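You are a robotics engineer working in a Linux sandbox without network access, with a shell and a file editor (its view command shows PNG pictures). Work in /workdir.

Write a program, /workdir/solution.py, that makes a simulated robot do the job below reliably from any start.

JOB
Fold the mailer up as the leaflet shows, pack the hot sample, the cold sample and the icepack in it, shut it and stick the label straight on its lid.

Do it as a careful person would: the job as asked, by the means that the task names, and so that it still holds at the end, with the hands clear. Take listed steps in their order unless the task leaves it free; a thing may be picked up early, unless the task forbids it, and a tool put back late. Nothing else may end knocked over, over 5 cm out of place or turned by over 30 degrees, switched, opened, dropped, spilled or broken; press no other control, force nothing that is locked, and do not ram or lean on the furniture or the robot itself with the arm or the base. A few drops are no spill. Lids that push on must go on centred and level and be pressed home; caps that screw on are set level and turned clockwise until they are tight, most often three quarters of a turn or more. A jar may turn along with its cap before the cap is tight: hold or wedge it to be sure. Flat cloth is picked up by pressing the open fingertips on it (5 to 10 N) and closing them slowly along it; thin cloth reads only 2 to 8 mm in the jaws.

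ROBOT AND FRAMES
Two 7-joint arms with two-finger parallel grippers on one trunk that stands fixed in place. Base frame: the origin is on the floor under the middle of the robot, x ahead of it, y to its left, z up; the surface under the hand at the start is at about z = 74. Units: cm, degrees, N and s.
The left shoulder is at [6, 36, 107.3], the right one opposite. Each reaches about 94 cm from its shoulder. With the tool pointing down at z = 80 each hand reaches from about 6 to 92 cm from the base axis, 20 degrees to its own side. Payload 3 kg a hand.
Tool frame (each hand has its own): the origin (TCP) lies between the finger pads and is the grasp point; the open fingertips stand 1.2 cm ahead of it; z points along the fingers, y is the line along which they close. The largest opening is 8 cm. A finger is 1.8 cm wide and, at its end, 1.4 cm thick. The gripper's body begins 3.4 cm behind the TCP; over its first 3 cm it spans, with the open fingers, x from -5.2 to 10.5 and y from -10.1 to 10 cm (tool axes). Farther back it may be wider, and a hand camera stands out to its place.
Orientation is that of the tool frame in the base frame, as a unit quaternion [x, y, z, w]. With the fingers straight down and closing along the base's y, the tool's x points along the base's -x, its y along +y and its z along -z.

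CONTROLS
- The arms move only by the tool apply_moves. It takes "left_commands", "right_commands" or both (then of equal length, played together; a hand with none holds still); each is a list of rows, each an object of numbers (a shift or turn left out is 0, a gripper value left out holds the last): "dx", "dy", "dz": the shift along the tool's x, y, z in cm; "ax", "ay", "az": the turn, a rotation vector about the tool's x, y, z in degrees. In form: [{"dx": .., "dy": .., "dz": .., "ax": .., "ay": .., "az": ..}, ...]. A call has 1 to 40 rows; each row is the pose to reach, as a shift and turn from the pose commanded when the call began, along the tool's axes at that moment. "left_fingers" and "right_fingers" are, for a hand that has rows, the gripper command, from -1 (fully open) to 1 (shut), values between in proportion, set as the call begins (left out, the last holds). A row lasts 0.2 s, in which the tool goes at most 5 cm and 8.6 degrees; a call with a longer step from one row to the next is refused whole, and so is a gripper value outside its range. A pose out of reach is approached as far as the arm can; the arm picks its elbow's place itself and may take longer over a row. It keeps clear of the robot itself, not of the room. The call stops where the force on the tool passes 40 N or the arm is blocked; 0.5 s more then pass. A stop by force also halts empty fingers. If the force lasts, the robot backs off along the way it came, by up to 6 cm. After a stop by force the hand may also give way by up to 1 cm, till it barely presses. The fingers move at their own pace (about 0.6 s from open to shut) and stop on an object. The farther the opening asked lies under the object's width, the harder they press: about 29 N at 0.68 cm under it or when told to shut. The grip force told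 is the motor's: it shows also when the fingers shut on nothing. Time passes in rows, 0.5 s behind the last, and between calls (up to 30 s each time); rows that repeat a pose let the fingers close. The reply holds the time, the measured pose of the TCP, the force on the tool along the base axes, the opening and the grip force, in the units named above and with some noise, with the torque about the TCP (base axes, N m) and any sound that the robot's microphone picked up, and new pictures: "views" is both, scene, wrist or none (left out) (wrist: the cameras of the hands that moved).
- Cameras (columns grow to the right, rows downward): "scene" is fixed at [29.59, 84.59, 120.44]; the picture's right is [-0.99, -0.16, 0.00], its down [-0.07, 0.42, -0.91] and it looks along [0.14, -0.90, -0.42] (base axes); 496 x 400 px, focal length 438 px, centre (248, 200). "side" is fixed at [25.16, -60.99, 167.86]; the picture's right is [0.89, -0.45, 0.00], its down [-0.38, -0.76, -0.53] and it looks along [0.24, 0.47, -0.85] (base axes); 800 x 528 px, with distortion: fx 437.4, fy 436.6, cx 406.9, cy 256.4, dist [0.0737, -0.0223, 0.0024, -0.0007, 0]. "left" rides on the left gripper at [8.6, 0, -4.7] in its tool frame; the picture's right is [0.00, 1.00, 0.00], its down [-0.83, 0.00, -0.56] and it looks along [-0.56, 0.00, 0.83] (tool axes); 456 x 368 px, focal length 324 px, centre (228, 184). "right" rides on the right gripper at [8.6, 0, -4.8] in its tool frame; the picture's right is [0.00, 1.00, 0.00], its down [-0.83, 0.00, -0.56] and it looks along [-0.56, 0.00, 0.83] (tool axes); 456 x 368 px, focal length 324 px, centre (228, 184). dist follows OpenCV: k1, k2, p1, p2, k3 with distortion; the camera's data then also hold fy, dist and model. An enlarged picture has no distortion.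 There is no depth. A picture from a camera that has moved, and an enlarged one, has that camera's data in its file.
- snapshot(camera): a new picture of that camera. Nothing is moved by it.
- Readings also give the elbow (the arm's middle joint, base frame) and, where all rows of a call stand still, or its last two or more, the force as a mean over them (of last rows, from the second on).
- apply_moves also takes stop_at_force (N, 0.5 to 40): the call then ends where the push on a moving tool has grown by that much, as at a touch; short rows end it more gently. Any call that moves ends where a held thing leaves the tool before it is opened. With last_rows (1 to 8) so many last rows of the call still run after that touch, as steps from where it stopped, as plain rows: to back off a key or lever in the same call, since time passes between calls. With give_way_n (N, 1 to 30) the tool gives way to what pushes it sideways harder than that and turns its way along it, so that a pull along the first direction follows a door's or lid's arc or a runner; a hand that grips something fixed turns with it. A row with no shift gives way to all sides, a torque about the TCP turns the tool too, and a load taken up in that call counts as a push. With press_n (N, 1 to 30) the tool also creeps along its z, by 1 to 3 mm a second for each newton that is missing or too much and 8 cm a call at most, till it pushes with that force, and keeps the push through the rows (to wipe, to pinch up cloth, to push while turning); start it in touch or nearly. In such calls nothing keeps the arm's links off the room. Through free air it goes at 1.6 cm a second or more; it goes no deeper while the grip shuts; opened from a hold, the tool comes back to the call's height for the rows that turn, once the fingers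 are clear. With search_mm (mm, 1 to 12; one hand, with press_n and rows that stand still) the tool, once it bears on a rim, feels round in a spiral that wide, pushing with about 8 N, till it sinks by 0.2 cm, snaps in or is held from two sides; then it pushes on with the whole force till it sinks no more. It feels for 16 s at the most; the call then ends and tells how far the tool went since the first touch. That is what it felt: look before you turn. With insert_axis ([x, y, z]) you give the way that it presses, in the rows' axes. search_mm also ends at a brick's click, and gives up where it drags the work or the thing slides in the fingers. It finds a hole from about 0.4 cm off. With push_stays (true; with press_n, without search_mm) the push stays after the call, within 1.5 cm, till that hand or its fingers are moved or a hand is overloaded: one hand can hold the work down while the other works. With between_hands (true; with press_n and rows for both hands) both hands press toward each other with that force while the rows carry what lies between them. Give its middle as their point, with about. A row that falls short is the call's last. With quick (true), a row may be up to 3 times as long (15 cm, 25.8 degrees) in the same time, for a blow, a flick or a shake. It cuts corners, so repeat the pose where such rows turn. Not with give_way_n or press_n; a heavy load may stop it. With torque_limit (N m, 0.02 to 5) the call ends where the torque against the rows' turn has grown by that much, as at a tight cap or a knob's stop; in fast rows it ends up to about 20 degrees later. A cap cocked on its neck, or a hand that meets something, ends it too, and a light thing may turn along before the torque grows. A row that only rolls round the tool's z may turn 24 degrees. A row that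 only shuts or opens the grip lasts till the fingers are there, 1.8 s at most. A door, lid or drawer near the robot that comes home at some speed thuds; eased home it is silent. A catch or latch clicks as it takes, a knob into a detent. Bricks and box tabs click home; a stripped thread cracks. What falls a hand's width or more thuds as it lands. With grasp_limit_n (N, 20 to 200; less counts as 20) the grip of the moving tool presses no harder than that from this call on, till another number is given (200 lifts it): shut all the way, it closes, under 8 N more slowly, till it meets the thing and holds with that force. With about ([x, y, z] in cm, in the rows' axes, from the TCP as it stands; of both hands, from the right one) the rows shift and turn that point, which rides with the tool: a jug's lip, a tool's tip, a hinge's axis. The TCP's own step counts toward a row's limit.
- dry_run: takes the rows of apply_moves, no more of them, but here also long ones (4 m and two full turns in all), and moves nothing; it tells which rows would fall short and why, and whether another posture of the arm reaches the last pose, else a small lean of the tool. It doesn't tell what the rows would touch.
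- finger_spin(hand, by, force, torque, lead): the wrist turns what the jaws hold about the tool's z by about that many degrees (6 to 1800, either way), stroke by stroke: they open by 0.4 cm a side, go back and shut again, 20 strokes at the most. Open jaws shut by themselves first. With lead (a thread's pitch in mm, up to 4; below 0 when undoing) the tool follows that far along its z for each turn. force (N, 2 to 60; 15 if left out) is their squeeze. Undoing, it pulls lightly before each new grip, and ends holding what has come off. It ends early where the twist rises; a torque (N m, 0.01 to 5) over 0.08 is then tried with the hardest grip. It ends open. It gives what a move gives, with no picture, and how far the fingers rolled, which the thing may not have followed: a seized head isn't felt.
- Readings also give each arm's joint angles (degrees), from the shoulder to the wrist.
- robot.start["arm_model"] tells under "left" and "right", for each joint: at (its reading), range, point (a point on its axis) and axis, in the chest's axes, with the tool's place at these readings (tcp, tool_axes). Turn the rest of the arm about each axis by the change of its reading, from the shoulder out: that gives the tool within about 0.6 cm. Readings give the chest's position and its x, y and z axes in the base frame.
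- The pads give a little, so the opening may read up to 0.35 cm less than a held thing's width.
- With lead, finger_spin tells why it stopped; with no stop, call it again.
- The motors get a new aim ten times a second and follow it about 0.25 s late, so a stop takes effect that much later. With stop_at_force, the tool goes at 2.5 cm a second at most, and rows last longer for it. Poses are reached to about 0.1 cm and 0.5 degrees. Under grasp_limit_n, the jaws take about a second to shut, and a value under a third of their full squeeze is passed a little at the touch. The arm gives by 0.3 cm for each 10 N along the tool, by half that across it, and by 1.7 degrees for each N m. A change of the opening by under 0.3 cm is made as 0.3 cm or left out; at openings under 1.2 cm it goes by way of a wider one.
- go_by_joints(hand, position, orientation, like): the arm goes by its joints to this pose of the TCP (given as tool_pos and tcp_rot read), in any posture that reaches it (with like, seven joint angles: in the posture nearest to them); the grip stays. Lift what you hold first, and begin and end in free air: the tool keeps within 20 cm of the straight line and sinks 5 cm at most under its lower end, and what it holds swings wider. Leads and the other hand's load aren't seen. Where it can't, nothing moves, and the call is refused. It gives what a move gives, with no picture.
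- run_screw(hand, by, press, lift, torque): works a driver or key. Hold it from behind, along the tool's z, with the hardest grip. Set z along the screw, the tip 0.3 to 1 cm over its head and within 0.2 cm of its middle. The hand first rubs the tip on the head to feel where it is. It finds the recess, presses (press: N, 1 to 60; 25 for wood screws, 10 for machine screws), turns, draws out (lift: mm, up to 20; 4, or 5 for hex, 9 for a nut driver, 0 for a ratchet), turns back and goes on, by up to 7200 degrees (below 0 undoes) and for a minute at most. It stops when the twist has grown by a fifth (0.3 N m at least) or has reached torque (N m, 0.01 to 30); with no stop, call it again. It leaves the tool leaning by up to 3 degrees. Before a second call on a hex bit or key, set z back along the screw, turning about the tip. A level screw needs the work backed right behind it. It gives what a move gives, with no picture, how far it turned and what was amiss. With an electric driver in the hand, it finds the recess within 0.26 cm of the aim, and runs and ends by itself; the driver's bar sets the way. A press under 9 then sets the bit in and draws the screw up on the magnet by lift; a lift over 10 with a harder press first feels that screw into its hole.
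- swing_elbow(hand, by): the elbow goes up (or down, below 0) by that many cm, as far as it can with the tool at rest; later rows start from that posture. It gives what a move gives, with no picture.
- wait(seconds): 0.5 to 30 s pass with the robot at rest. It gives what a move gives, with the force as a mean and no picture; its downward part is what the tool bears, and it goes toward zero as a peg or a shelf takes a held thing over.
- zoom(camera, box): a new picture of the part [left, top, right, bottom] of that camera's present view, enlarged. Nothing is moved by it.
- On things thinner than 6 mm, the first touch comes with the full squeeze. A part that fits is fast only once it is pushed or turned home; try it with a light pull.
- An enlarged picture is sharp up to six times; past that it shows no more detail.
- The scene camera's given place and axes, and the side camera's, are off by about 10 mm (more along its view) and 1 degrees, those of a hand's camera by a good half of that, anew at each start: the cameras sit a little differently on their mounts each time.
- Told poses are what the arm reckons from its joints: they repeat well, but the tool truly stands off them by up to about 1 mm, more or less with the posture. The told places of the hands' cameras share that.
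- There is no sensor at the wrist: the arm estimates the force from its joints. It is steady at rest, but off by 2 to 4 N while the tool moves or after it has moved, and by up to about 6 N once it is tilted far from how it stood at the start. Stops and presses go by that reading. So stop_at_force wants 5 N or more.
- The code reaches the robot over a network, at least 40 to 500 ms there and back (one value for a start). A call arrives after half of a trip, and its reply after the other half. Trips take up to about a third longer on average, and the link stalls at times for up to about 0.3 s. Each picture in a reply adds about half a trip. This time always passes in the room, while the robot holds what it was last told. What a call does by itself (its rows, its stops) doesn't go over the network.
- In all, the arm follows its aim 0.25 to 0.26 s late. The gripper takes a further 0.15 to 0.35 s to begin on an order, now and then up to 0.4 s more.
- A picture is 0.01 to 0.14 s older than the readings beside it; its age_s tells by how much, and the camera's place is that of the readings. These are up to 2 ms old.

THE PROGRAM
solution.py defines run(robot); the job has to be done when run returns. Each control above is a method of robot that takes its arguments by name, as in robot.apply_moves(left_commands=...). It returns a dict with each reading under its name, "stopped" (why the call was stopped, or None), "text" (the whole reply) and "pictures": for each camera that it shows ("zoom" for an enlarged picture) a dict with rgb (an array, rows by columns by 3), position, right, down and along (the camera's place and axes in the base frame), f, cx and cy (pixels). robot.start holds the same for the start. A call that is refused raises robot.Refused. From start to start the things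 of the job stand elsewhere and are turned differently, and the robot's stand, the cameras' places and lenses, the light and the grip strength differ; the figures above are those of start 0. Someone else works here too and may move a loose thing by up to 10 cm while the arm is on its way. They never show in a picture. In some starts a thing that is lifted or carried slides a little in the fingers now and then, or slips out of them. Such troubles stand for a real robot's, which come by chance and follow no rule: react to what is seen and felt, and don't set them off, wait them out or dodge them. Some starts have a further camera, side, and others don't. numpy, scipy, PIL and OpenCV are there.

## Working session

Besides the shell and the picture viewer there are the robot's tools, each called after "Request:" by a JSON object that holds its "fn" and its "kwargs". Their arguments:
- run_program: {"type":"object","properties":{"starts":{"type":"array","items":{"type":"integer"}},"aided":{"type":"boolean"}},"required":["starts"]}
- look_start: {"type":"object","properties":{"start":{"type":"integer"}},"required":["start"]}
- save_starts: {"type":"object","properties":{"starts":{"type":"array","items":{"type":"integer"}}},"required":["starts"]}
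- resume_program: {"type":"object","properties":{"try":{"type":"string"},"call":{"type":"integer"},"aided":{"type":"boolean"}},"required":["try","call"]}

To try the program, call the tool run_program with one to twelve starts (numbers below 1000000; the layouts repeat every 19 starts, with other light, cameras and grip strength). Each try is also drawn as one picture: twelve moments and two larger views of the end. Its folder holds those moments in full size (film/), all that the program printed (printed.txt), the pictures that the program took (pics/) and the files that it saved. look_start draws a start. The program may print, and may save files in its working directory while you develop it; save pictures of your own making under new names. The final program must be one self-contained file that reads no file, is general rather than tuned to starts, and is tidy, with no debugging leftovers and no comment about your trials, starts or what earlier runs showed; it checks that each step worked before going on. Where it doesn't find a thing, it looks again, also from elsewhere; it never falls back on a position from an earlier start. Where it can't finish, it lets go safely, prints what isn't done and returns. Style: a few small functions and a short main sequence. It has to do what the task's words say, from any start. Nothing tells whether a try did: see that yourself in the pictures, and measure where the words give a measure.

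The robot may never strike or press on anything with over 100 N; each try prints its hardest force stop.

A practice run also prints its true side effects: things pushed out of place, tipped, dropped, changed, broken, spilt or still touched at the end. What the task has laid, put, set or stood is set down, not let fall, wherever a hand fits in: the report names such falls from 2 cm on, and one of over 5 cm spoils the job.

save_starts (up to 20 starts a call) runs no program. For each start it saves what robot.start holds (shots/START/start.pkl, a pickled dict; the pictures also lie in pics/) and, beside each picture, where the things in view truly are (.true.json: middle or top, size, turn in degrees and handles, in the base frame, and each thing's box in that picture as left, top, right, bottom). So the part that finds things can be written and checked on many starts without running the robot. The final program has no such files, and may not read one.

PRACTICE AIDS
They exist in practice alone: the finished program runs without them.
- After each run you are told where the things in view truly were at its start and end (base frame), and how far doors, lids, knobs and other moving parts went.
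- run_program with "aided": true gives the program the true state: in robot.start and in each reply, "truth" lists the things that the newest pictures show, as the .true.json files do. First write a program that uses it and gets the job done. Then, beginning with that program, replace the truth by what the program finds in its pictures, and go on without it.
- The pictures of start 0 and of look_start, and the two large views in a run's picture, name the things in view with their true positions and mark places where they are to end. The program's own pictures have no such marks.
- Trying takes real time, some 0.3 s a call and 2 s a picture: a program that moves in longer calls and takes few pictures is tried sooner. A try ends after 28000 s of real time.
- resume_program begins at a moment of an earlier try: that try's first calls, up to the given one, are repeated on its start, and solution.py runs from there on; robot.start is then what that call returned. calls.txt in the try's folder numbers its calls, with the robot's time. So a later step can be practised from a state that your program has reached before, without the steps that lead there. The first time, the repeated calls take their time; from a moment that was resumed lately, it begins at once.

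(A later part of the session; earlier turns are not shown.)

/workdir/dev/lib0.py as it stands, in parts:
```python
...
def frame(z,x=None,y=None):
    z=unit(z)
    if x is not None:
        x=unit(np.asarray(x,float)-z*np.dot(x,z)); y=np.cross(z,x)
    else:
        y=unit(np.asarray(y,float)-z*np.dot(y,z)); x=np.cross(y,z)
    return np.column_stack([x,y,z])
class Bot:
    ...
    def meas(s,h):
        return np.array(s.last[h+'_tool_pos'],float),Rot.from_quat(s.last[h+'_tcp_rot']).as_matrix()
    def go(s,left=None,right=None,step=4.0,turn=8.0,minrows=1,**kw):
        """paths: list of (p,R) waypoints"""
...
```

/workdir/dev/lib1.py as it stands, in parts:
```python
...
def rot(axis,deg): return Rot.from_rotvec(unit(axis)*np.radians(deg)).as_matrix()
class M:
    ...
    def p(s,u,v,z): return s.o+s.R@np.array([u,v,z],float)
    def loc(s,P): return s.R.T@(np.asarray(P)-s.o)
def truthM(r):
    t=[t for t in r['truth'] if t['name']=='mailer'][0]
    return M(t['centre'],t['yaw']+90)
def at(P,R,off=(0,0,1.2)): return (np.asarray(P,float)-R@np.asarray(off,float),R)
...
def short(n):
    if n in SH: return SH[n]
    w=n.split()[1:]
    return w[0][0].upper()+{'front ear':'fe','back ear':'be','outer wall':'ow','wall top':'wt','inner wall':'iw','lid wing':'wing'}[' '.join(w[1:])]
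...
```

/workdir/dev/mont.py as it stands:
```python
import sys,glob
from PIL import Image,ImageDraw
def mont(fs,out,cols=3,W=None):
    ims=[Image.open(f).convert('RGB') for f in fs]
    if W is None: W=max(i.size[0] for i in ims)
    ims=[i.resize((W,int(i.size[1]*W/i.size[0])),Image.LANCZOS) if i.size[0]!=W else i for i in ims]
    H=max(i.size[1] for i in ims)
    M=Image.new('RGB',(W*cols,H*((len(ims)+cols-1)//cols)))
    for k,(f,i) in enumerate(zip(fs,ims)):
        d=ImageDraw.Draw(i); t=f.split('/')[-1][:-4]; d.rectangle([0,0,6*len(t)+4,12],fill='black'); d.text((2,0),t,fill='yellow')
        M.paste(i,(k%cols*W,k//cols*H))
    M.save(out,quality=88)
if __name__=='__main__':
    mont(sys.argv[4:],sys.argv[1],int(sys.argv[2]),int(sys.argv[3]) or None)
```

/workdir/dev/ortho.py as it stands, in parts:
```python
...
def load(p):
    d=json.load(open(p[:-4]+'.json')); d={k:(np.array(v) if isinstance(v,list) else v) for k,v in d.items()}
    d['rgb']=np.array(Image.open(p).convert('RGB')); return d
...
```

```bash
cd /workdir; cat dev/lib0.py dev/lib1.py > solution.py; cat >> solution.py <<'E'
def run(robot):
    b=Bot(robot); m=truthM(robot.start)
    RL=rot(m.u,-15)@frame(-Z,x=m.v); RR=rot(m.v,-2)@frame(-Z,x=-m.v)
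    b.go(left=[at(m.p(0,7,15),RL)],right=[at(m.p(-9,-6,15),RR)],left_fingers=1,right_fingers=-1)
    b.go(left=[at(m.p(0,7,1.0),RL)])
    r=b.go(left=[b.cmd['left']]*6,press_n=20,push_stays=True); b.cmd['left']=b.meas('left')
    sy=np.sign(RR[:,1]@-m.u); off=(0,4*sy,1.2)
    def rep(tag):
        r=b.last; p,R=b.meas('right')
        th={t['name']:t for t in r.get('truth',[])}
        print(tag,'tip',m.loc(p+R@off),'cmd',m.loc(b.cmd['right'][0]+R@off),'F',m.R.T@np.array(r['right_wrist_force']),'FL',m.R.T@np.array(r['left_wrist_force']),r['right_opening'],m.loc(th['mailer']['centre']) if 'mailer' in th else None, th.get('mailer front wall',{}).get('now'))
    b.go(right=[at(m.p(-13.0,-6,0.8),RR,off)]); rep('above')
    r=b.go(right=[at(m.p(-13.0,-6,-0.1),RR,off)]*3,step=0.2); rep('touch')
    for u in (-12.5,-12.2,-12.0,-11.8,-11.5):
        b.go(right=[at(m.p(u,-6,-0.0),RR,off)]*3,step=0.2,views='wrist'); rep('push')
    robot.zoom(camera='right',box=[300,250,456,368] if sy>0 else [0,250,156,368])
    def pt(th,L): return at(m.p(-5.9-L*np.cos(np.radians(th)),-6,0.0+L*np.sin(np.radians(th))),RR,off)
    for t in (2,4,7,10,15,20,30):
        b.go(right=[pt(t,5.6-t*0.02)]*2,step=0.15,views='wrist'); rep(t)
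E
```

```text
(no output)
```

Request:
{"fn": "run_program", "kwargs": {"starts": [6], "aided": true}}

```text
start 6: the program ran to its end; ended at 35 s after 18 calls; force stops 1, the hardest at 40 N; side effects: sample box is still touched; picture: runs/006_start6/film.png
truly, at the start (base frame, cm): mailer middle [49.0, -3.7, 74.1], turned -80.0 degrees; hot sample middle [56.5, 39.3, 75.2], turned 96.0 degrees; mailer inside top [49.4, -3.6, 74.3], turned -80.0 degrees; cold sample middle [49.1, 38.2, 75.2], turned 99.0 degrees; icepack middle [41.7, 37.1, 75.2], turned 102.0 degrees; label middle [63.1, -39.0, 81.5], turned -88.0 degrees; mailer right back ear middle [59.9, -14.6, 74.1], turned to 0.0 degrees (shut 90.0, open 0.0); sample tray middle [49.1, 38.2, 74.4], turned 99.0 degrees; mailer right lid wing middle [68.7, -12.0, 74.1], turned to 0.0 degrees (shut 90.0, open 0.0); mailer right outer wall middle [51.3, -17.0, 74.1], turned to -0.0 degrees (shut 90.0, open 0.0); mailer right wall top middle [51.9, -20.4, 74.1], turned to 0.0 degrees (shut 90.0, open 0.0); mailer right inner wall middle [52.5, -23.8, 74.1], turned to 0.0 degrees (shut 90.0, open 0.0); mailer back wall middle [57.9, -2.2, 74.1], turned to -0.0 degrees (shut 90.0, open 0.0); mailer lid middle [66.7, -0.6, 74.1], turned to -0.0 degrees (shut 90.0, open 0.0); label feeder middle [66.4, -38.8, 77.7], turned -88.0 degrees; mailer right front ear middle [42.4, -17.7, 74.1], turned to -0.0 degrees (shut 90.0, open 0.0)
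truly, at the end (base frame, cm): mailer middle [49.6, -3.7, 74.1], turned -78.0 degrees; hot sample middle [56.5, 39.3, 75.2], turned 96.0 degrees; mailer inside top [50.0, -3.6, 74.3], turned -78.0 degrees; cold sample middle [49.1, 38.2, 75.2], turned 99.0 degrees; icepack middle [41.7, 37.1, 75.2], turned 102.0 degrees; label middle [63.1, -39.0, 81.5], turned -88.0 degrees; mailer left outer wall middle [46.8, 9.5, 74.2], turned to 0.0 degrees (shut 90.0, open 0.0); mailer front wall middle [40.8, -5.6, 74.2], turned to 0.1 degrees (shut 90.0, open 0.0); mailer right front ear middle [43.5, -17.9, 74.2], turned to 0.0 degrees (shut 90.0, open 0.0); mailer left wall top middle [46.0, 12.9, 74.2], turned to -0.0 degrees (shut 90.0, open 0.0); mailer left front ear middle [38.2, 6.8, 74.2], turned to 0.0 degrees (shut 90.0, open 0.0); mailer left back ear middle [55.7, 10.5, 74.2], turned to 0.0 degrees (shut 90.0, open 0.0); mailer right outer wall middle [52.4, -16.9, 74.2], turned to 0.0 degrees (shut 90.0, open 0.0); mailer back wall middle [58.5, -1.8, 74.1], turned to -0.0 degrees (shut 90.0, open 0.0); mailer left inner wall middle [45.3, 16.3, 74.2], turned to -0.0 degrees (shut 90.0, open 0.0); mailer right wall top middle [53.2, -20.3, 74.2], turned to -0.0 degrees (shut 90.0, open 0.0)
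truly, parts that move: mailer right back ear turns from 90 (shut) to 0 (open) degrees: 0 at the start, 0 to 0 on the way, 0 at the end; mailer right lid wing turns from 90 (shut) to 0 (open) degrees: 0 at the start, 0 to 0 on the way, 0 at the end; mailer right outer wall turns from 90 (shut) to 0 (open) degrees: -0 at the start, -0 to 0.1 on the way, 0 at the end; mailer right wall top turns from 90 (shut) to 0 (open) degrees: 0 at the start, 0 to 0 on the way, -0 at the end; mailer right inner wall turns from 90 (shut) to 0 (open) degrees: 0 at the start, 0 to 0 on the way, 0 at the end; mailer back wall turns from 90 (shut) to 0 (open) degrees: -0 at the start, -0 to -0 on the way, -0 at the end; mailer lid turns from 90 (shut) to 0 (open) degrees: -0 at the start, -0 to -0 on the way, -0 at the end; mailer right front ear turns from 90 (shut) to 0 (open) degrees: -0 at the start, -0 to -0 on the way, 0 at the end
off left 0.55 [47.85  3.26 75.68] [47.73  3.5  76.16]
above tip [-13.02  -5.98   0.86] cmd [-13.    -5.97   0.79] F [-0.52 -1.23  2.6 ] FL [-3.7   6.64 20.1 ] 7.99 [ 0.08 -0.12  0.1 ] 0.0
touch tip [-13.04  -5.96   0.07] cmd [-13.    -5.97  -0.09] F [-0.59  0.1   6.8 ] FL [-2.56  6.24 18.8 ] 7.99 [ 0.08 -0.12  0.1 ] 0.0
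push tip [-12.55  -5.95   0.08] cmd [-12.5   -5.97   0.01] F [-3.73  0.15  3.9 ] FL [-2.57  6.14 18.8 ] 7.99 [ 0.08 -0.12  0.1 ] 0.0
push tip [-12.22  -5.96   0.1 ] cmd [-12.2   -5.98   0.01] F [-4.   -1.94  5.3 ] FL [-2.36  6.2  18.8 ] 7.99 [ 0.08 -0.12  0.1 ] 0.0
push tip [-12.08  -5.96   0.1 ] cmd [-12.    -5.99   0.01] F [-5.08 -1.74  5.2 ] FL [-2.54  5.73 18.5 ] 7.99 [ 0.08 -0.12  0.1 ] 0.0
push tip [-12.03  -5.99   0.08] cmd [-11.8   -5.99   0.01] F [-8.49 -2.06  6.9 ] FL [-2.2   5.36 18.1 ] 7.99 [ 0.18 -0.13  0.1 ] 0.0
push tip [-11.82  -6.06   0.08] cmd [-11.51  -6.     0.02] F [-10.88  -2.96   7.2 ] FL [-0.59  5.28 17.9 ] 7.99 [ 0.28 -0.15  0.1 ] 0.0
STOPPED stopped in row 3 (left hand): the force on the tool passed its limit at 40 N (the readings are from after the stop); the commanded pose is now the measured one
2 tip [-11.72  -6.1    0.1 ] cmd [-11.72  -6.1    0.1 ] F [-0.75 -0.78  2.  ] FL [ 1.16 -0.92 -1.3 ] 7.99 [ 0.49 -0.09  0.1 ] 0.1
4 tip [-11.42  -6.03   0.33] cmd [-11.41  -6.     0.39] F [-0.05 -1.41  0.4 ] FL [ 1.03 -0.49 -0.8 ] 7.99 [ 0.59 -0.1   0.1 ] 0.2
7 tip [-11.36  -6.01   0.69] cmd [-11.32  -6.     0.67] F [ 0.42 -1.09 -0.4 ] FL [ 0.9  -0.67 -0.7 ] 7.99 [ 0.59 -0.1   0.1 ] 0.2
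10 tip [-11.21  -6.03   0.94] cmd [-11.22  -6.01   0.95] F [ 0.27 -0.76  0.4 ] FL [ 0.9  -0.67 -1.1 ] 7.99 [ 0.59 -0.1   0.1 ] 0.2
15 tip [-11.04  -6.02   1.42] cmd [-11.02  -6.     1.38] F [-0.5  -0.52  0.2 ] FL [ 0.88 -0.76 -0.9 ] 7.99 [ 0.59 -0.1   0.1 ] 0.2
20 tip [-10.8   -6.     1.78] cmd [-10.79  -6.     1.79] F [-0.92 -1.77 -0.3 ] FL [ 1.   -0.68 -0.8 ] 7.99 [ 0.59 -0.1   0.1 ] 0.1
30 tip [-10.24  -5.96   2.48] cmd [-10.23  -6.     2.51] F [-1.22 -1.71 -0.2 ] FL [ 1.23 -0.52 -1.3 ] 7.99 [ 0.59 -0.1   0.1 ] 0.1
```

```bash
cd /workdir; ls runs/006_start6/pics/*.png | tail -14; python3 dev/mont.py /tmp/a.jpg 3 600 $(ls runs/006_start6/pics/*.png | tail -10| head -5) runs/006_start6/film/11*
```

```text
runs/006_start6/pics/000_side.png
runs/006_start6/pics/008_right.png
runs/006_start6/pics/009_right.png
runs/006_start6/pics/010_right.png
runs/006_start6/pics/012_right.png
runs/006_start6/pics/013_right.png
runs/006_start6/pics/014_zoom.png
runs/006_start6/pics/015_right.png
runs/006_start6/pics/017_right.png
runs/006_start6/pics/018_right.png
runs/006_start6/pics/019_right.png
runs/006_start6/pics/021_right.png
runs/006_start6/pics/022_right.png
runs/006_start6/pics/023_right.png
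```

View /tmp/a.jpg

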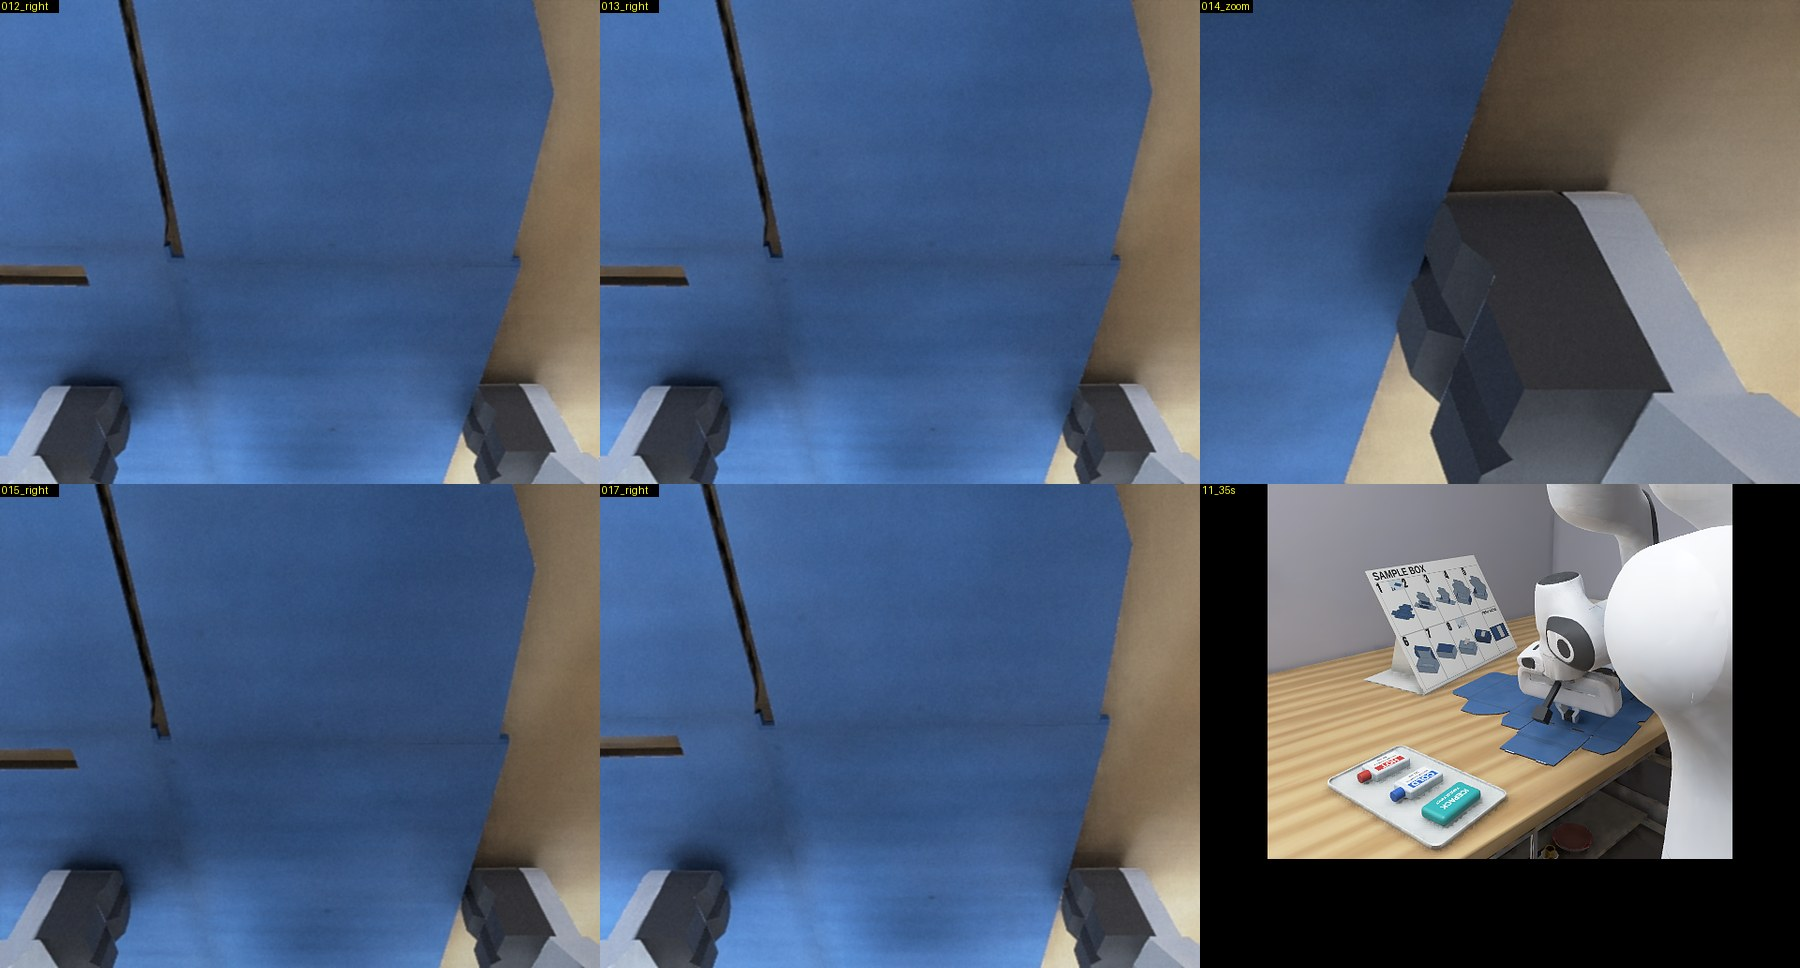

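```bash
cd /workdir; cat >> dev/lib1.py <<'E'
def rep(b,m,h,off,tag):
    r=b.last; p,R=b.meas(h); o='left' if h=='right' else 'right'
    th={t['name']:t for t in r.get('truth',[])}
    print(tag,'tip',m.loc(p+R@off),'F',(m.R.T@np.array(r[h+'_wrist_force'])).round(1),'Fo',(m.R.T@np.array(r[o+'_wrist_force'])).round(1),r[h+'_opening'],(m.loc(th['mailer']['centre']).round(1),th['mailer']['yaw'],th['mailer']['tilt']) if 'mailer' in th else '',' '.join(f"{short(n)}={t['now']:.0f}" for n,t in sorted(th.items()) if 'now' in t and abs(t['now'])>0.6),[l for l in r['text'].split('\n') if 'click' in l or 'sound' in l or 'heard' in l] or '')
E
cat dev/lib0.py dev/lib1.py > solution.py; cat >> solution.py <<'E'
def run(robot):
    b=Bot(robot); m=truthM(robot.start)
    RL=frame(-Z,x=m.u); RL=frame(-Z,x=-m.u); RL=rot(m.v,15)@RL
    RR=rot(m.v,-2)@frame(-Z,x=-m.v)
    b.go(right=[at(m.p(-9,-14,15),RR)],right_fingers=-1)
    b.go(left=[at(m.p(20,-3,15),RL)],right=[at(m.p(-9,-4,15),RR)],left_fingers=-1)
    b.go(left=[at(m.p(20,-3,0.9),RL)])
    r=b.go(left=[b.cmd['left']]*6,press_n=12,push_stays=True); b.cmd['left']=b.meas('left')
    sy=np.sign(RR[:,1]@-m.u); off=(0,4*sy,1.2)
    P=lambda t:rep(b,m,'right',off,t)
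    b.go(right=[at(m.p(-13.0,-4,0.8),RR,off)]); P('above')
    r=b.go(right=[at(m.p(-13.0,-4,0.03),RR,off)]*3,step=0.2); P('touch')
    for u in (-12.2,-11.8):
        b.go(right=[at(m.p(u,-4,0.05),RR,off)]*2,step=0.2,views='wrist'); P('push')
    def pt(th,L): return at(m.p(-5.9-L*np.cos(np.radians(th)),-4,0.05+L*np.sin(np.radians(th))),RR,off)
    for t in (2,5,10,20,30):
        b.go(right=[pt(t,5.9-t*0.01)]*2,step=0.15,views='wrist'); P(t)
    b.go(right=[pt(t,6.1-t*0.015) for t in range(34,62,4)]); P(60)
    for top in (60,90,110,130,150):
        b.go(right=[pt(t,5.2) for t in range(60,top+1,5)],views='wrist'); P(f'at {top}')
        b.go(right=[pt(t,5.2) for t in range(top,15,-10)],views='wrist'); P(f'rel {top}')
        b.go(right=[pt(t,5.2) for t in range(20,60,10)])
E
```

```text
(no output)
```

Request:
{"fn": "run_program", "kwargs": {"starts": [6], "aided": true}}

```text
start 6: the program ran to its end; ended at 71 s after 29 calls; force stops 1, the hardest at 40 N; side effects: sample box lid is still touched; picture: runs/007_start6/film.png
truly, at the start (base frame, cm): mailer middle [49.0, -3.7, 74.1], turned -80.0 degrees; hot sample middle [56.5, 39.3, 75.2], turned 96.0 degrees; mailer inside top [49.4, -3.6, 74.3], turned -80.0 degrees; cold sample middle [49.1, 38.2, 75.2], turned 99.0 degrees; icepack middle [41.7, 37.1, 75.2], turned 102.0 degrees; label middle [63.1, -39.0, 81.5], turned -88.0 degrees; mailer right back ear middle [59.9, -14.6, 74.1], turned to 0.0 degrees (shut 90.0, open 0.0); sample tray middle [49.1, 38.2, 74.4], turned 99.0 degrees; mailer right lid wing middle [68.7, -12.0, 74.1], turned to 0.0 degrees (shut 90.0, open 0.0); mailer right outer wall middle [51.3, -17.0, 74.1], turned to -0.0 degrees (shut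 90.0, open 0.0); mailer right wall top middle [51.9, -20.4, 74.1], turned to 0.0 degrees (shut 90.0, open 0.0); mailer right inner wall middle [52.5, -23.8, 74.1], turned to 0.0 degrees (shut 90.0, open 0.0); mailer back wall middle [57.9, -2.2, 74.1], turned to -0.0 degrees (shut 90.0, open 0.0); mailer lid middle [66.7, -0.6, 74.1], turned to -0.0 degrees (shut 90.0, open 0.0); label feeder middle [66.4, -38.8, 77.7], turned -88.0 degrees; mailer right front ear middle [42.4, -17.7, 74.1], turned to -0.0 degrees (shut 90.0, open 0.0)
truly, at the end (base frame, cm): mailer middle [50.4, -3.6, 74.2], turned -80.0 degrees; hot sample middle [56.5, 39.3, 75.2], turned 96.0 degrees; mailer inside top [50.8, -3.5, 74.3], turned -80.0 degrees; cold sample middle [49.1, 38.2, 75.2], turned 99.0 degrees; icepack middle [41.7, 37.1, 75.2], turned 102.0 degrees; label middle [63.1, -39.0, 81.5], turned -88.0 degrees; mailer lid middle [68.0, -0.4, 74.1], turned to 0.0 degrees (shut 90.0, open 0.0); mailer front wall middle [41.5, -5.2, 74.2], turned to 0.8 degrees (shut 90.0, open 0.0); mailer tuck flap middle [76.4, 1.1, 74.2], turned to 0.1 degrees (shut 90.0, open 0.0); mailer right lid wing middle [70.2, -11.7, 74.2], turned to 0.5 degrees (shut 90.0, open 0.0); mailer right front ear middle [43.9, -17.6, 74.2], turned to -0.0 degrees (shut 90.0, open 0.0); mailer back wall middle [59.3, -2.0, 74.2], turned to -0.1 degrees (shut 90.0, open 0.0); mailer right outer wall middle [52.8, -16.9, 74.2], turned to 0.0 degrees (shut 90.0, open 0.0); mailer right back ear middle [61.4, -14.4, 74.2], turned to 0.0 degrees (shut 90.0, open 0.0); mailer left lid wing middle [66.1, 11.0, 74.2], turned to 0.2 degrees (shut 90.0, open 0.0); mailer right wall top middle [53.4, -20.3, 74.2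], turned to -0.0 degrees (shut 90.0, open 0.0)
truly, parts that move: mailer right back ear turns from 90 (shut) to 0 (open) degrees: 0 at the start, 0 to 0 on the way, 0 at the end; mailer right lid wing turns from 90 (shut) to 0 (open) degrees: 0 at the start, 0 to 0.5 on the way, 0.5 at the end; mailer right outer wall turns from 90 (shut) to 0 (open) degrees: -0 at the start, -0 to -0 on the way, 0 at the end; mailer right wall top turns from 90 (shut) to 0 (open) degrees: 0 at the start, 0 to 0 on the way, -0 at the end; mailer right inner wall turns from 90 (shut) to 0 (open) degrees: 0 at the start, 0 to 0 on the way, 0 at the end; mailer back wall turns from 90 (shut) to 0 (open) degrees: -0 at the start, -0.1 to 4.7 on the way, -0.1 at the end; mailer lid turns from 90 (shut) to 0 (open) degrees: -0 at the start, -0 to 2.4 on the way, 0 at the end; mailer right front ear turns from 90 (shut) to 0 (open) degrees: -0 at the start, -0 to -0 on the way, -0 at the end
.99 (array([0. , 0. , 0.2]), -80.0, 0)  
push tip [-12.32  -4.01   0.09] F [-4.1 -0.6  2.7] Fo [ 1.   3.7 12.6] 7.99 (array([0. , 0. , 0.2]), -80.0, 0)  
push tip [-12.11  -4.01   0.1 ] F [-9.2 -2.1  2.4] Fo [ 2.5  3.1 12.2] 7.99 (array([ 0.1, -0. ,  0.2]), -80.0, 0)  
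2 tip [-12.06  -4.     0.17] F [-8.8 -1.8 -1. ] Fo [ 3.3  2.8 11.8] 7.99 (array([ 0.1, -0.1,  0.2]), -80.0, 0)  
5 tip [-12.06  -4.04   0.4 ] F [-9.1 -0.1 -0.9] Fo [ 3.9  2.5 11.6] 7.99 (array([ 0.1, -0.1,  0.3]), -80.0, 1)  
off right 0.41 [41.79 -9.06 76.24] [42.15 -8.97 76.4 ]
10 tip [-12.    -4.02   0.93] F [-8.2 -1.1 -1.2] Fo [ 5.8  1.8 11.6] 7.99 (array([ 0.2, -0. ,  0.5]), -80.0, 2) B=1 lid=1 
off right 0.61 [41.94 -9.03 77.13] [42.5  -8.91 77.34]
20 tip [-11.85  -4.04   1.83] F [-12.8  -1.8   0. ] Fo [ 8.   1.3 10.9] 7.99 (array([ 0.3, -0.1,  0.9]), -80.0, 5) B=3 lid=2 
off right 0.55 [42.52 -8.99 77.99] [43.   -8.82 78.19]
30 tip [-11.27  -4.1    2.69] F [-14.3   0.2   0.8] Fo [ 7.1  2.1 10.5] 7.99 (array([ 0.8, -0.1,  1.1]), -80.0, 7) B=5 F=1 lid=2 
STOPPED stopped in row 4 (left hand): the force on the tool passed its limit at 40 N (the readings are from after the stop); the commanded pose is now the measured one
60 tip [-10.78  -4.03   3.27] F [ 1.1 -2.6  0.2] Fo [0.5 0.8 1.5] 7.99 (array([ 1.2, -0.1,  0.2]), -80.0, 0) F=1 
at 60 tip [-8.57 -4.03  4.52] F [ 0.  -0.9  0. ] Fo [0.5 1.1 1.5] 7.99 (array([ 1.2, -0.1,  0.2]), -80.0, 0) F=1 
rel 60 tip [-10.82  -4.07   1.83] F [-0.3 -1.6  1. ] Fo [0.4 1.1 1.9] 7.99 (array([ 1.2, -0.1,  0.2]), -80.0, 0) F=1 
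at 90 tip [-5.92 -4.03  5.21] F [-0.4 -2.9  1.4] Fo [0.4 0.6 1.5] 7.99 (array([ 1.2, -0.1,  0.2]), -80.0, 0) F=1 
rel 90 tip [-10.83  -4.     1.81] F [ 0.8 -2.5  1.6] Fo [0.5 0.9 1.5] 7.99 (array([ 1.2, -0.1,  0.2]), -80.0, 0) F=1 
at 110 tip [-4.11 -4.    4.91] F [ 0.8 -2.  -0.3] Fo [0.1 0.1 1.6] 7.99 (array([ 1.3, -0.1,  0.2]), -80.0, 0) F=1 
rel 110 tip [-10.87  -4.     1.75] F [ 1.1 -1.5  0.7] Fo [-0.8  0.5  1.4] 7.99 (array([ 1.3, -0.1,  0.2]), -80.0, 0) F=1 
at 130 tip [-2.54 -3.99  4.01] F [-1.2 -0.5  1.3] Fo [-0.3  0.1  0.5] 7.99 (array([ 1.3, -0.1,  0.2]), -80.0, 0) F=1 
rel 130 tip [-10.87  -4.05   1.78] F [0.8 0.3 0.5] Fo [-0.3 -1.2  0.1] 7.99 (array([ 1.3, -0.1,  0.2]), -80.0, 0) F=1 
at 150 tip [-1.58 -3.97  2.57] F [-7.5 -1.2  3.2] Fo [ 5.9 -0.2 -0.9] 7.99 (array([ 1.4, -0.1,  0.2]), -80.0, 0) F=1 
rel 150 tip [-10.81  -4.01   1.79] F [ 0.7 -0.7  1.2] Fo [-1.3  0.1  2.6] 7.99 (array([ 1.4, -0.1,  0.2]), -80.0, 0) F=1
```

```bash
cd /workdir; cat dev/lib0.py dev/lib1.py > solution.py; cat >> solution.py <<'E'
def run(robot):
    b=Bot(robot); m=truthM(robot.start)
    RL=rot(m.v,18)@frame(-Z,x=m.u)
    R0=frame(-Z,x=-m.u)
    b.go(right=[at(m.p(-14,-8,15),R0)],right_fingers=-1)
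    b.go(left=[at(m.p(4,22,20),frame(-Z,x=-m.v)),at(m.p(4,15,15),RL)],right=[at(m.p(-14.5,0,3),R0)],left_fingers=-1)
    b.go(left=[at(m.p(0,0,5),RL),at(m.p(0,0,1.0),RL)])
    b.go(left=[at(m.p(0,0,0.1),RL)]*3,step=0.2); rep(b,m,'left',(0,0,1.2),'hold')
    print(b.last['left_joint angles'],b.last['right_joint angles'])
    off=(-0.88,0,1.2)
    P=lambda t:rep(b,m,'right',off,t)
    b.go(right=[at(m.p(-13.0,0,0.8),R0,off)]); P('above')
    r=b.go(right=[at(m.p(-13.0,0,0.03),R0,off)]*3,step=0.2); P('touch')
    for u in (-12.2,-11.8):
        b.go(right=[at(m.p(u,0,0.05),R0,off)]*2,step=0.2,views='wrist'); P('push')
    def pt(th,L): return at(m.p(-5.9-L*np.cos(np.radians(th)),0,0.05+L*np.sin(np.radians(th))),rot(m.v,-min(th*0.4,40))@R0,off)
    for t in (2,5,10,20,30):
        b.go(right=[pt(t,5.9)]*2,step=0.15,views='wrist'); P(t)
    b.go(right=[pt(t,6.1-t*0.015) for t in range(34,62,4)]); P(60)
    for top in (60,90,110,130):
        b.go(right=[pt(t,5.2) for t in range(60,top+1,5)],views='wrist'); P(f'at {top}')
        b.go(right=[pt(t,5.2) for t in range(top,15,-10)],views='wrist'); P(f'rel {top}')
        b.go(right=[pt(t,5.2) for t in range(20,60,10)])
E
```

```text
(no output)
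```

Request:
{"fn": "run_program", "kwargs": {"starts": [6], "aided": true}}

```text
start 6: the program ran to its end; ended at 54 s after 26 calls; force stops 0; side effects: none; picture: runs/008_start6/film.png
truly, at the start (base frame, cm): mailer middle [49.0, -3.7, 74.1], turned -80.0 degrees; hot sample middle [56.5, 39.3, 75.2], turned 96.0 degrees; mailer inside top [49.4, -3.6, 74.3], turned -80.0 degrees; cold sample middle [49.1, 38.2, 75.2], turned 99.0 degrees; icepack middle [41.7, 37.1, 75.2], turned 102.0 degrees; label middle [63.1, -39.0, 81.5], turned -88.0 degrees; mailer right back ear middle [59.9, -14.6, 74.1], turned to 0.0 degrees (shut 90.0, open 0.0); sample tray middle [49.1, 38.2, 74.4], turned 99.0 degrees; mailer right lid wing middle [68.7, -12.0, 74.1], turned to 0.0 degrees (shut 90.0, open 0.0); mailer right outer wall middle [51.3, -17.0, 74.1], turned to -0.0 degrees (shut 90.0, open 0.0); mailer right wall top middle [51.9, -20.4, 74.1], turned to 0.0 degrees (shut 90.0, open 0.0); mailer right inner wall middle [52.5, -23.8, 74.1], turned to 0.0 degrees (shut 90.0, open 0.0); mailer back wall middle [57.9, -2.2, 74.1], turned to -0.0 degrees (shut 90.0, open 0.0); mailer lid middle [66.7, -0.6, 74.1], turned to -0.0 degrees (shut 90.0, open 0.0); label feeder middle [66.4, -38.8, 77.7], turned -88.0 degrees; mailer right front ear middle [42.4, -17.7, 74.1], turned to -0.0 degrees (shut 90.0, open 0.0)
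truly, at the end (base frame, cm): mailer middle [49.4, -3.6, 74.2], turned -80.0 degrees; hot sample middle [56.5, 39.3, 75.2], turned 96.0 degrees; mailer inside top [49.8, -3.5, 74.3], turned -80.0 degrees; cold sample middle [49.1, 38.2, 75.2], turned 99.0 degrees; icepack middle [41.7, 37.1, 75.2], turned 102.0 degrees; label middle [63.1, -39.0, 81.5], turned -88.0 degrees; mailer front wall middle [40.6, -5.2, 74.2], turned to -0.0 degrees (shut 90.0, open 0.0); mailer left front ear middle [38.5, 7.3, 74.2], turned to 0.0 degrees (shut 90.0, open 0.0); mailer right front ear middle [42.8, -17.6, 74.2], turned to 0.0 degrees (shut 90.0, open 0.0); mailer left wall top middle [46.5, 13.1, 74.2], turned to -0.0 degrees (shut 90.0, open 0.0); mailer left inner wall middle [45.9, 16.5, 74.2], turned to -0.0 degrees (shut 90.0, open 0.0); mailer left outer wall middle [47.1, 9.7, 74.2], turned to -0.0 degrees (shut 90.0, open 0.0); mailer right outer wall middle [51.8, -16.9, 74.2], turned to 0.0 degrees (shut 90.0, open 0.0); mailer left back ear middle [56.0, 10.4, 74.2], turned to 0.0 degrees (shut 90.0, open 0.0); mailer back wall middle [58.4, -2.0, 74.1], turned to 0.0 degrees (shut 90.0, open 0.0); mailer right wall top middle [52.4, -20.3, 74.2], turned to -0.0 degrees (shut 90.0, open 0.0)
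truly, parts that move: mailer right back ear turns from 90 (shut) to 0 (open) degrees: 0 at the start, 0 to 0 on the way, 0 at the end; mailer right lid wing turns from 90 (shut) to 0 (open) degrees: 0 at the start, 0 to 0 on the way, 0 at the end; mailer right outer wall turns from 90 (shut) to 0 (open) degrees: -0 at the start, -0 to -0 on the way, 0 at the end; mailer right wall top turns from 90 (shut) to 0 (open) degrees: 0 at the start, 0 to 0 on the way, -0 at the end; mailer right inner wall turns from 90 (shut) to 0 (open) degrees: 0 at the start, 0 to 0 on the way, 0 at the end; mailer back wall turns from 90 (shut) to 0 (open) degrees: -0 at the start, -0 to -0 on the way, 0 at the end; mailer lid turns from 90 (shut) to 0 (open) degrees: -0 at the start, -0 to -0 on the way, -0 at the end; mailer right front ear turns from 90 (shut) to 0 (open) degrees: -0 at the start, -0 to -0 on the way, 0 at the end
 47.3]
above tip [-13.     0.04   0.75] F [-0.2 -0.9  0.7] Fo [0.2 1.1 1.5] 7.99 (array([0. , 0. , 0.1]), -80.0, 0)  
touch tip [-12.98  -0.     0.03] F [-0.1 -1.4  0.7] Fo [0.2 1.1 1.7] 7.99 (array([0. , 0. , 0.1]), -80.0, 0)  
push tip [-12.14   0.03   0.07] F [-1.8 -0.4 -1.1] Fo [0.4 1.  1.3] 7.99 (array([ 0.1, -0. ,  0.2]), -80.0, 0)  
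push tip [-11.82   0.04   0.07] F [-1.5 -0.9 -0.5] Fo [0.4 1.1 1.5] 7.99 (array([0.4, 0. , 0.2]), -80.0, 0)  
2 tip [-11.76  -0.01   0.27] F [-1.  -0.4 -1.7] Fo [0.2 0.4 1.7] 7.99 (array([0.4, 0. , 0.2]), -80.0, 0)  
5 tip [-11.79   0.02   0.58] F [-0.  -0.6 -0.8] Fo [-0.7 -0.5  1.7] 7.99 (array([0.4, 0. , 0.2]), -80.0, 0)  
10 tip [-11.72   0.03   1.01] F [ 1.6 -0.8  0.1] Fo [-1.2 -0.9  1. ] 7.99 (array([0.4, 0. , 0.2]), -80.0, 0)  
20 tip [-11.44   0.02   2.04] F [ 1.6 -0.6 -0.6] Fo [-1.2 -0.3  0.4] 7.99 (array([0.4, 0. , 0.2]), -80.0, 0)  
30 tip [-11.     0.03   2.97] F [-0.2 -0.5  0.4] Fo [-1.  -0.2  1.7] 7.99 (array([0.4, 0. , 0.2]), -80.0, 0)  
60 tip [-8.75  0.03  4.46] F [ 0.  -1.1  0.6] Fo [-0.3  0.4  1.7] 7.99 (array([0.4, 0. , 0.2]), -80.0, 0)  
at 60 tip [-8.46 -0.01  4.5 ] F [ 0.1 -0.6  1.5] Fo [0.1 0.5 2.2] 7.99 (array([0.4, 0. , 0.2]), -80.0, 0)  
rel 60 tip [-10.73   0.04   1.84] F [-0.3 -1.5  1.2] Fo [-0.4 -0.2  2.2] 7.99 (array([0.4, 0. , 0.2]), -80.0, 0)  
off right 1.6 [40.23 -5.29 79.6 ] [41.79 -4.97 79.7 ]
at 90 tip [-7.57 -0.05  4.96] F [ 0.2 -2.6  2.2] Fo [-0.6  0.2  1.6] 7.99 (array([0.4, 0. , 0.2]), -80.0, 0)  
off right 2.54 [37.54 -5.69 79.43] [37.35 -5.75 76.89]
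rel 90 tip [-10.47   0.02   4.5 ] F [ 2.4 -0.2 -0.1] Fo [-0.6  1.   1.7] 7.99 (array([0.4, 0. , 0.2]), -80.0, 0)  
off right 2.14 [38.07 -5.64 80.91] [38.68 -5.52 78.86]
off right 4.54 [39.82 -5.31 81.84] [43.52 -4.67 79.29]
at 110 tip [-7.93  0.01  7.32] F [0.5 0.1 1.5] Fo [-1.1 -0.5  1. ] 7.99 (array([0.4, 0. , 0.2]), -80.0, 0)  
off right 5.57 [37.76 -5.64 82.45] [37.35 -5.75 76.89]
rel 110 tip [-10.07   0.04   7.79] F [ 1.4 -0.7  0.6] Fo [-0.6 -0.2  1.3] 7.99 (array([0.4, 0. , 0.2]), -80.0, 0)  
off right 4.05 [37.85 -5.73 82.82] [38.68 -5.52 78.86]
off right 7.89 [39.38 -5.41 83.77] [45.06 -4.4  78.39]
at 130 tip [-8.34 -0.01  9.35] F [-0.1  0.3  0. ] Fo [-2.4  1.1  2.9] 7.99 (array([0.4, 0. , 0.2]), -80.0, 0)  
off right 7.27 [39.28 -5.35 83.89] [37.35 -5.75 76.89]
rel 130 tip [-8.43  0.06  9.47] F [0.5 0.5 0.4] Fo [-2.2  1.2  2.9] 7.99 (array([0.4, 0. , 0.2]), -80.0, 0)  
off right 5.07 [39.3  -5.36 83.89] [38.68 -5.52 78.86]
```

```bash
cd /workdir; head -5 runs/008_start6/printed.txt; cat runs/008_start6/calls.txt | head -30; ls runs/008_start6/film
```

```text
off left 4.33 [49.94 15.26 92.68] [50.7  11.83 90.14]
off left 24.77 [49.62 14.98 92.48] [49.37 -3.64 76.14]
off left 25.37 [49.63 14.98 92.48] [49.37 -3.64 75.24]
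hold tip [ 3.68 18.37 17.3 ] F [0.  2.4 2.2] Fo [ 0.9 -2.3  0.7] 7.99 (array([0. , 0. , 0.1]), -80.0, 0)  
[-78.1, -96.3, 78.9, 125.5, 82.8, 110.3, 118.7] [32.4, 17.7, 10.3, 151.5, -15.4, 11.6, 47.3]
1 2.1 s apply_moves
2 8.7 s apply_moves
3 9.7 s apply_moves
4 11.0 s apply_moves
5 12.1 s apply_moves
6 14.2 s apply_moves
7 16.3 s apply_moves
8 18.2 s apply_moves
9 19.9 s apply_moves
10 21.6 s apply_moves
11 23.7 s apply_moves
12 26.3 s apply_moves
13 29.0 s apply_moves
14 31.4 s apply_moves
15 32.5 s apply_moves
16 34.6 s apply_moves
17 36.5 s apply_moves
18 38.1 s apply_moves
19 40.2 s apply_moves
20 42.6 s apply_moves
21 45.1 s apply_moves
22 47.0 s apply_moves
23 48.5 s apply_moves
24 50.7 s apply_moves
25 52.2 s apply_moves
26 53.7 s apply_moves
00_0s.png
01_9s.png
02_14s.png
03_20s.png
04_26s.png
05_31s.png
06_31s.png
07_36s.png
08_43s.png
09_49s.png
10_54s.png
11_54s.png
```

View /workdir/runs/008_start6/film.png

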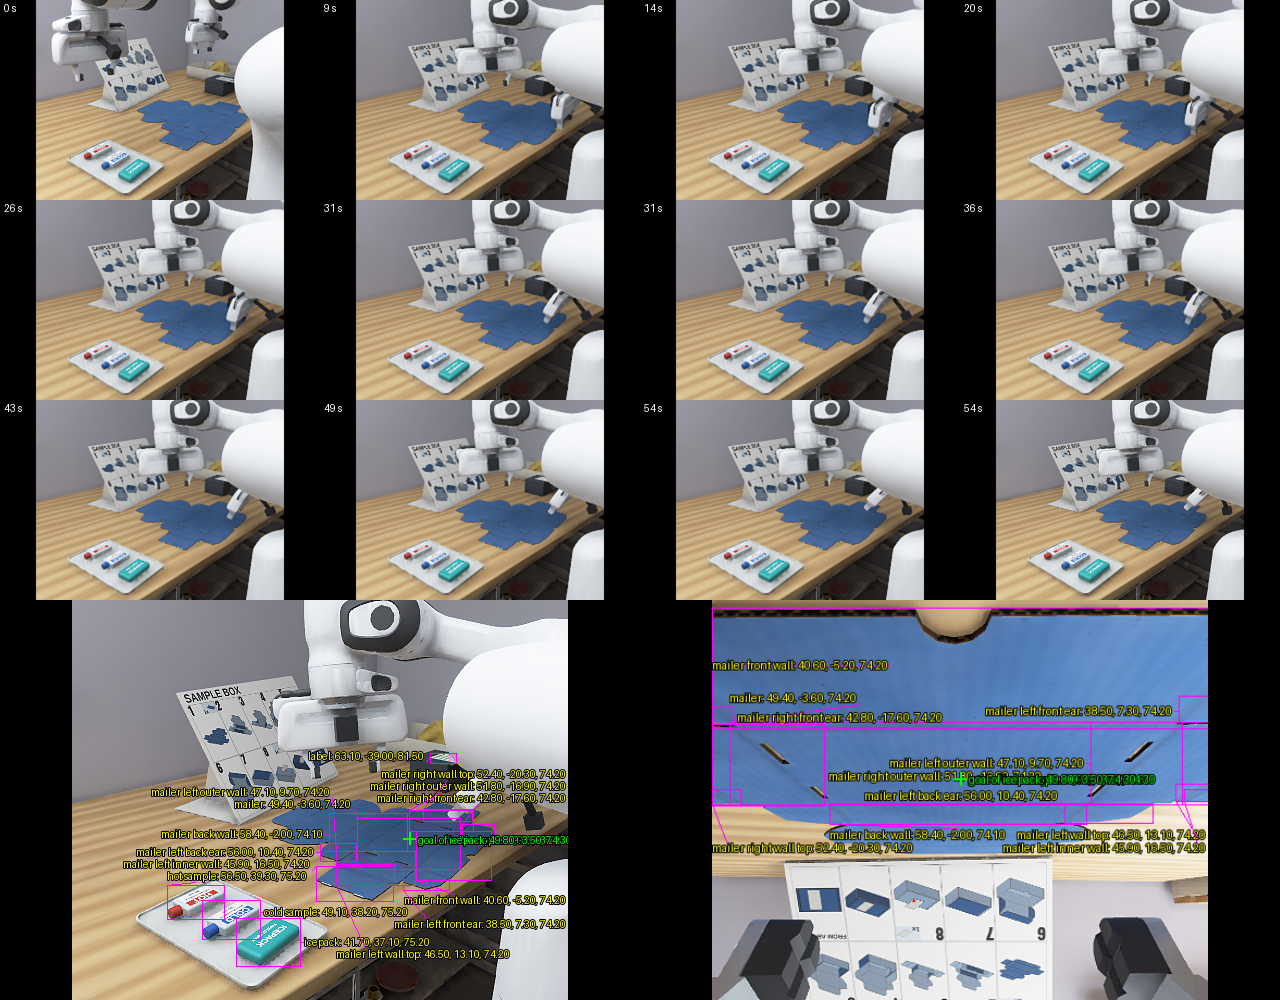

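```bash
cd /workdir; cat > dev/kin.py <<'E'
import numpy as np,pickle
from scipy.spatial.transform import Rotation as Rot
S=pickle.load(open('/workdir/shots/0/start.pkl','rb'))
AM=S['arm_model']; CH=np.array([0,0,107.3])
def rodr(a,t):
    K=np.array([[0,-a[2],a[1]],[a[2],0,-a[0]],[-a[1],a[0],0]]); return np.eye(3)+np.sin(t)*K+(1-np.cos(t))*K@K
class Arm:
    def __init__(s,h):
        m=AM[h]; s.h=h; s.q0=np.array(m['at']); s.lim=np.array(m['range']); s.pt=np.array(m['point'])+CH
        s.ax=np.array(m['axis']); s.ax/=np.linalg.norm(s.ax,axis=1)[:,None]; s.tcp=np.array(m['tcp'])+CH; s.R0=np.array(m['tool_axes']).T
    def fk(s,q):
        R=np.eye(3); t=np.zeros(3); P=[];A=[]
        for i in range(7):
            P.append(R@s.pt[i]+t); A.append(R@s.ax[i])
            r=rodr(s.ax[i],np.radians(q[i]-s.q0[i])); t=t+R@(s.pt[i]-r@s.pt[i]); R=R@r
        return R@s.tcp+t,R@s.R0,np.array(P),np.array(A)
    def ik(s,p,R,q=None,it=60,pref=None):
        q=(s.q0 if q is None else np.array(q,float)).copy(); mid=s.lim.mean(1); half=(s.lim[:,1]-s.lim[:,0])/2
        for k in range(it):
            pp,RR,P,A=s.fk(q)
            e=np.r_[(p-pp)/30,Rot.from_matrix(R@RR.T).as_rotvec()]
            J=np.vstack([np.cross(A,pp-P).T/30,A.T])
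            Ji=J.T@np.linalg.inv(J@J.T+1e-4*np.eye(6))
            x=(q-mid)/half; g=-0.5*x**7
            if pref is not None: g=g+0.05*np.radians(pref-q)
            d=Ji@e+(np.eye(7)-Ji@J)@g*(1 if k<it-8 else 0)
            d*=min(1,0.3/(np.abs(d).max()+1e-9))
            q=np.clip(q+np.degrees(d),s.lim[:,0],s.lim[:,1])
        pp,RR,P,A=s.fk(q)
        return q,np.linalg.norm(p-pp)+np.degrees(Rot.from_matrix(R@RR.T).magnitude())*0.3,min((q-s.lim[:,0]).min(),(s.lim[:,1]-q).min())
ARM={h:Arm(h) for h in('left','right')}
if __name__=='__main__':
    np.set_printoptions(precision=1,suppress=True,linewidth=200)
    print(ARM['right'].fk([31.0, -0.3, 12.4, 137.3, 24.0, 70.9, 29.5])[:3])
    print(ARM['left'].fk([-78.1, -96.3, 78.9, 125.5, 82.8, 110.3, 118.7])[0])
    exec(open('/workdir/dev/lib0.py').read()); exec(open('/workdir/dev/lib1.py').read())
    np.set_printoptions(precision=0,suppress=True,linewidth=200)
    a=ARM['right']
    for x in (35,45,55):
      for nm,ax in (('toward robot',[0,-1,0]),('away',[0,1,0]),('to own side',[1,0,0]),('to other side',[-1,0,0])):
        out=[]
        q=None
        for lean in (0,20,40,60,80):
            R=rot(ax,lean)@frame(-Z,x=[-1,0,0]); q,e,mg=a.ik(np.array([x,0,80.]),R,q); out.append(f'{lean}:{e:.1f}/{mg:.0f}')
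        print(x,nm,out,q)
E
python3 dev/kin.py
```

```text
(array([30., -4., 95.]), array([[-0.8, -0. , -0.6],
       [-0. ,  1. , -0. ],
       [ 0.6,  0. , -0.8]]), array([[  6. , -36. , 107.3],
       [  6. , -36. , 107.3],
       [  5.9, -36.1, 138.9],
       [ 11.9, -30.4, 138.9],
       [ 35.3,  -8.3, 116.5],
       [ 35.3,  -8.3, 116.5],
       [ 35.6,  -4. , 103.3]]))
[49.6 15.  92.5]
35 toward robot ['0:0.0/30', '20:0.0/24', '40:0.0/25', '60:0.0/19', '80:0.0/0'] [161.  99. -53. 147.  27.   7. 101.]
35 away ['0:0.0/30', '20:0.0/40', '40:0.0/52', '60:0.0/57', '80:0.0/45'] [ 23.  54.  13.  94.  29. 103.  25.]
35 to own side ['0:0.0/30', '20:0.0/24', '40:0.0/11', '60:0.0/7', '80:1.7/0'] [-56.  99.  46. 148. -51. -11.   9.]
35 to other side ['0:0.0/30', '20:0.0/42', '40:0.0/56', '60:0.0/49', '80:0.0/37'] [ 88.  62. -29.  87. -11. 107.  58.]
45 toward robot ['0:0.0/44', '20:0.0/35', '40:0.0/20', '60:0.0/14', '80:4.5/0'] [142.  99. -55. 138.  39.  -4.  86.]
45 away ['0:0.0/44', '20:0.0/56', '40:0.0/59', '60:0.0/46', '80:0.0/30'] [ 24.  69.   8.  64.  28. 119.  28.]
45 to own side ['0:0.0/44', '20:0.0/37', '40:0.0/26', '60:0.0/23', '80:0.0/37'] [-34.  62.  56. 131.  88.  33. -86.]
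45 to other side ['0:0.0/44', '20:0.0/55', '40:0.0/57', '60:0.0/43', '80:0.0/30'] [ 73.  69. -23.  70. -22. 112.  55.]
55 toward robot ['0:0.0/60', '20:0.0/41', '40:0.0/22', '60:0.0/11', '80:0.0/5'] [108.  94. -50. 113.  84. -27.  24.]
55 away ['0:0.0/60', '20:0.0/58', '40:0.0/45', '60:0.0/23', '80:6.1/13'] [  9.  86.  39.  41.   2. 128.  44.]
55 to own side ['0:0.0/60', '20:0.0/50', '40:0.0/41', '60:0.0/37', '80:0.0/39'] [-25.  60.  49. 116.  79.  40. -71.]
55 to other side ['0:0.0/60', '20:0.0/59', '40:0.0/48', '60:0.0/34', '80:0.1/6'] [ 63.  93. -39.  28. -15. 123.  38.]
```

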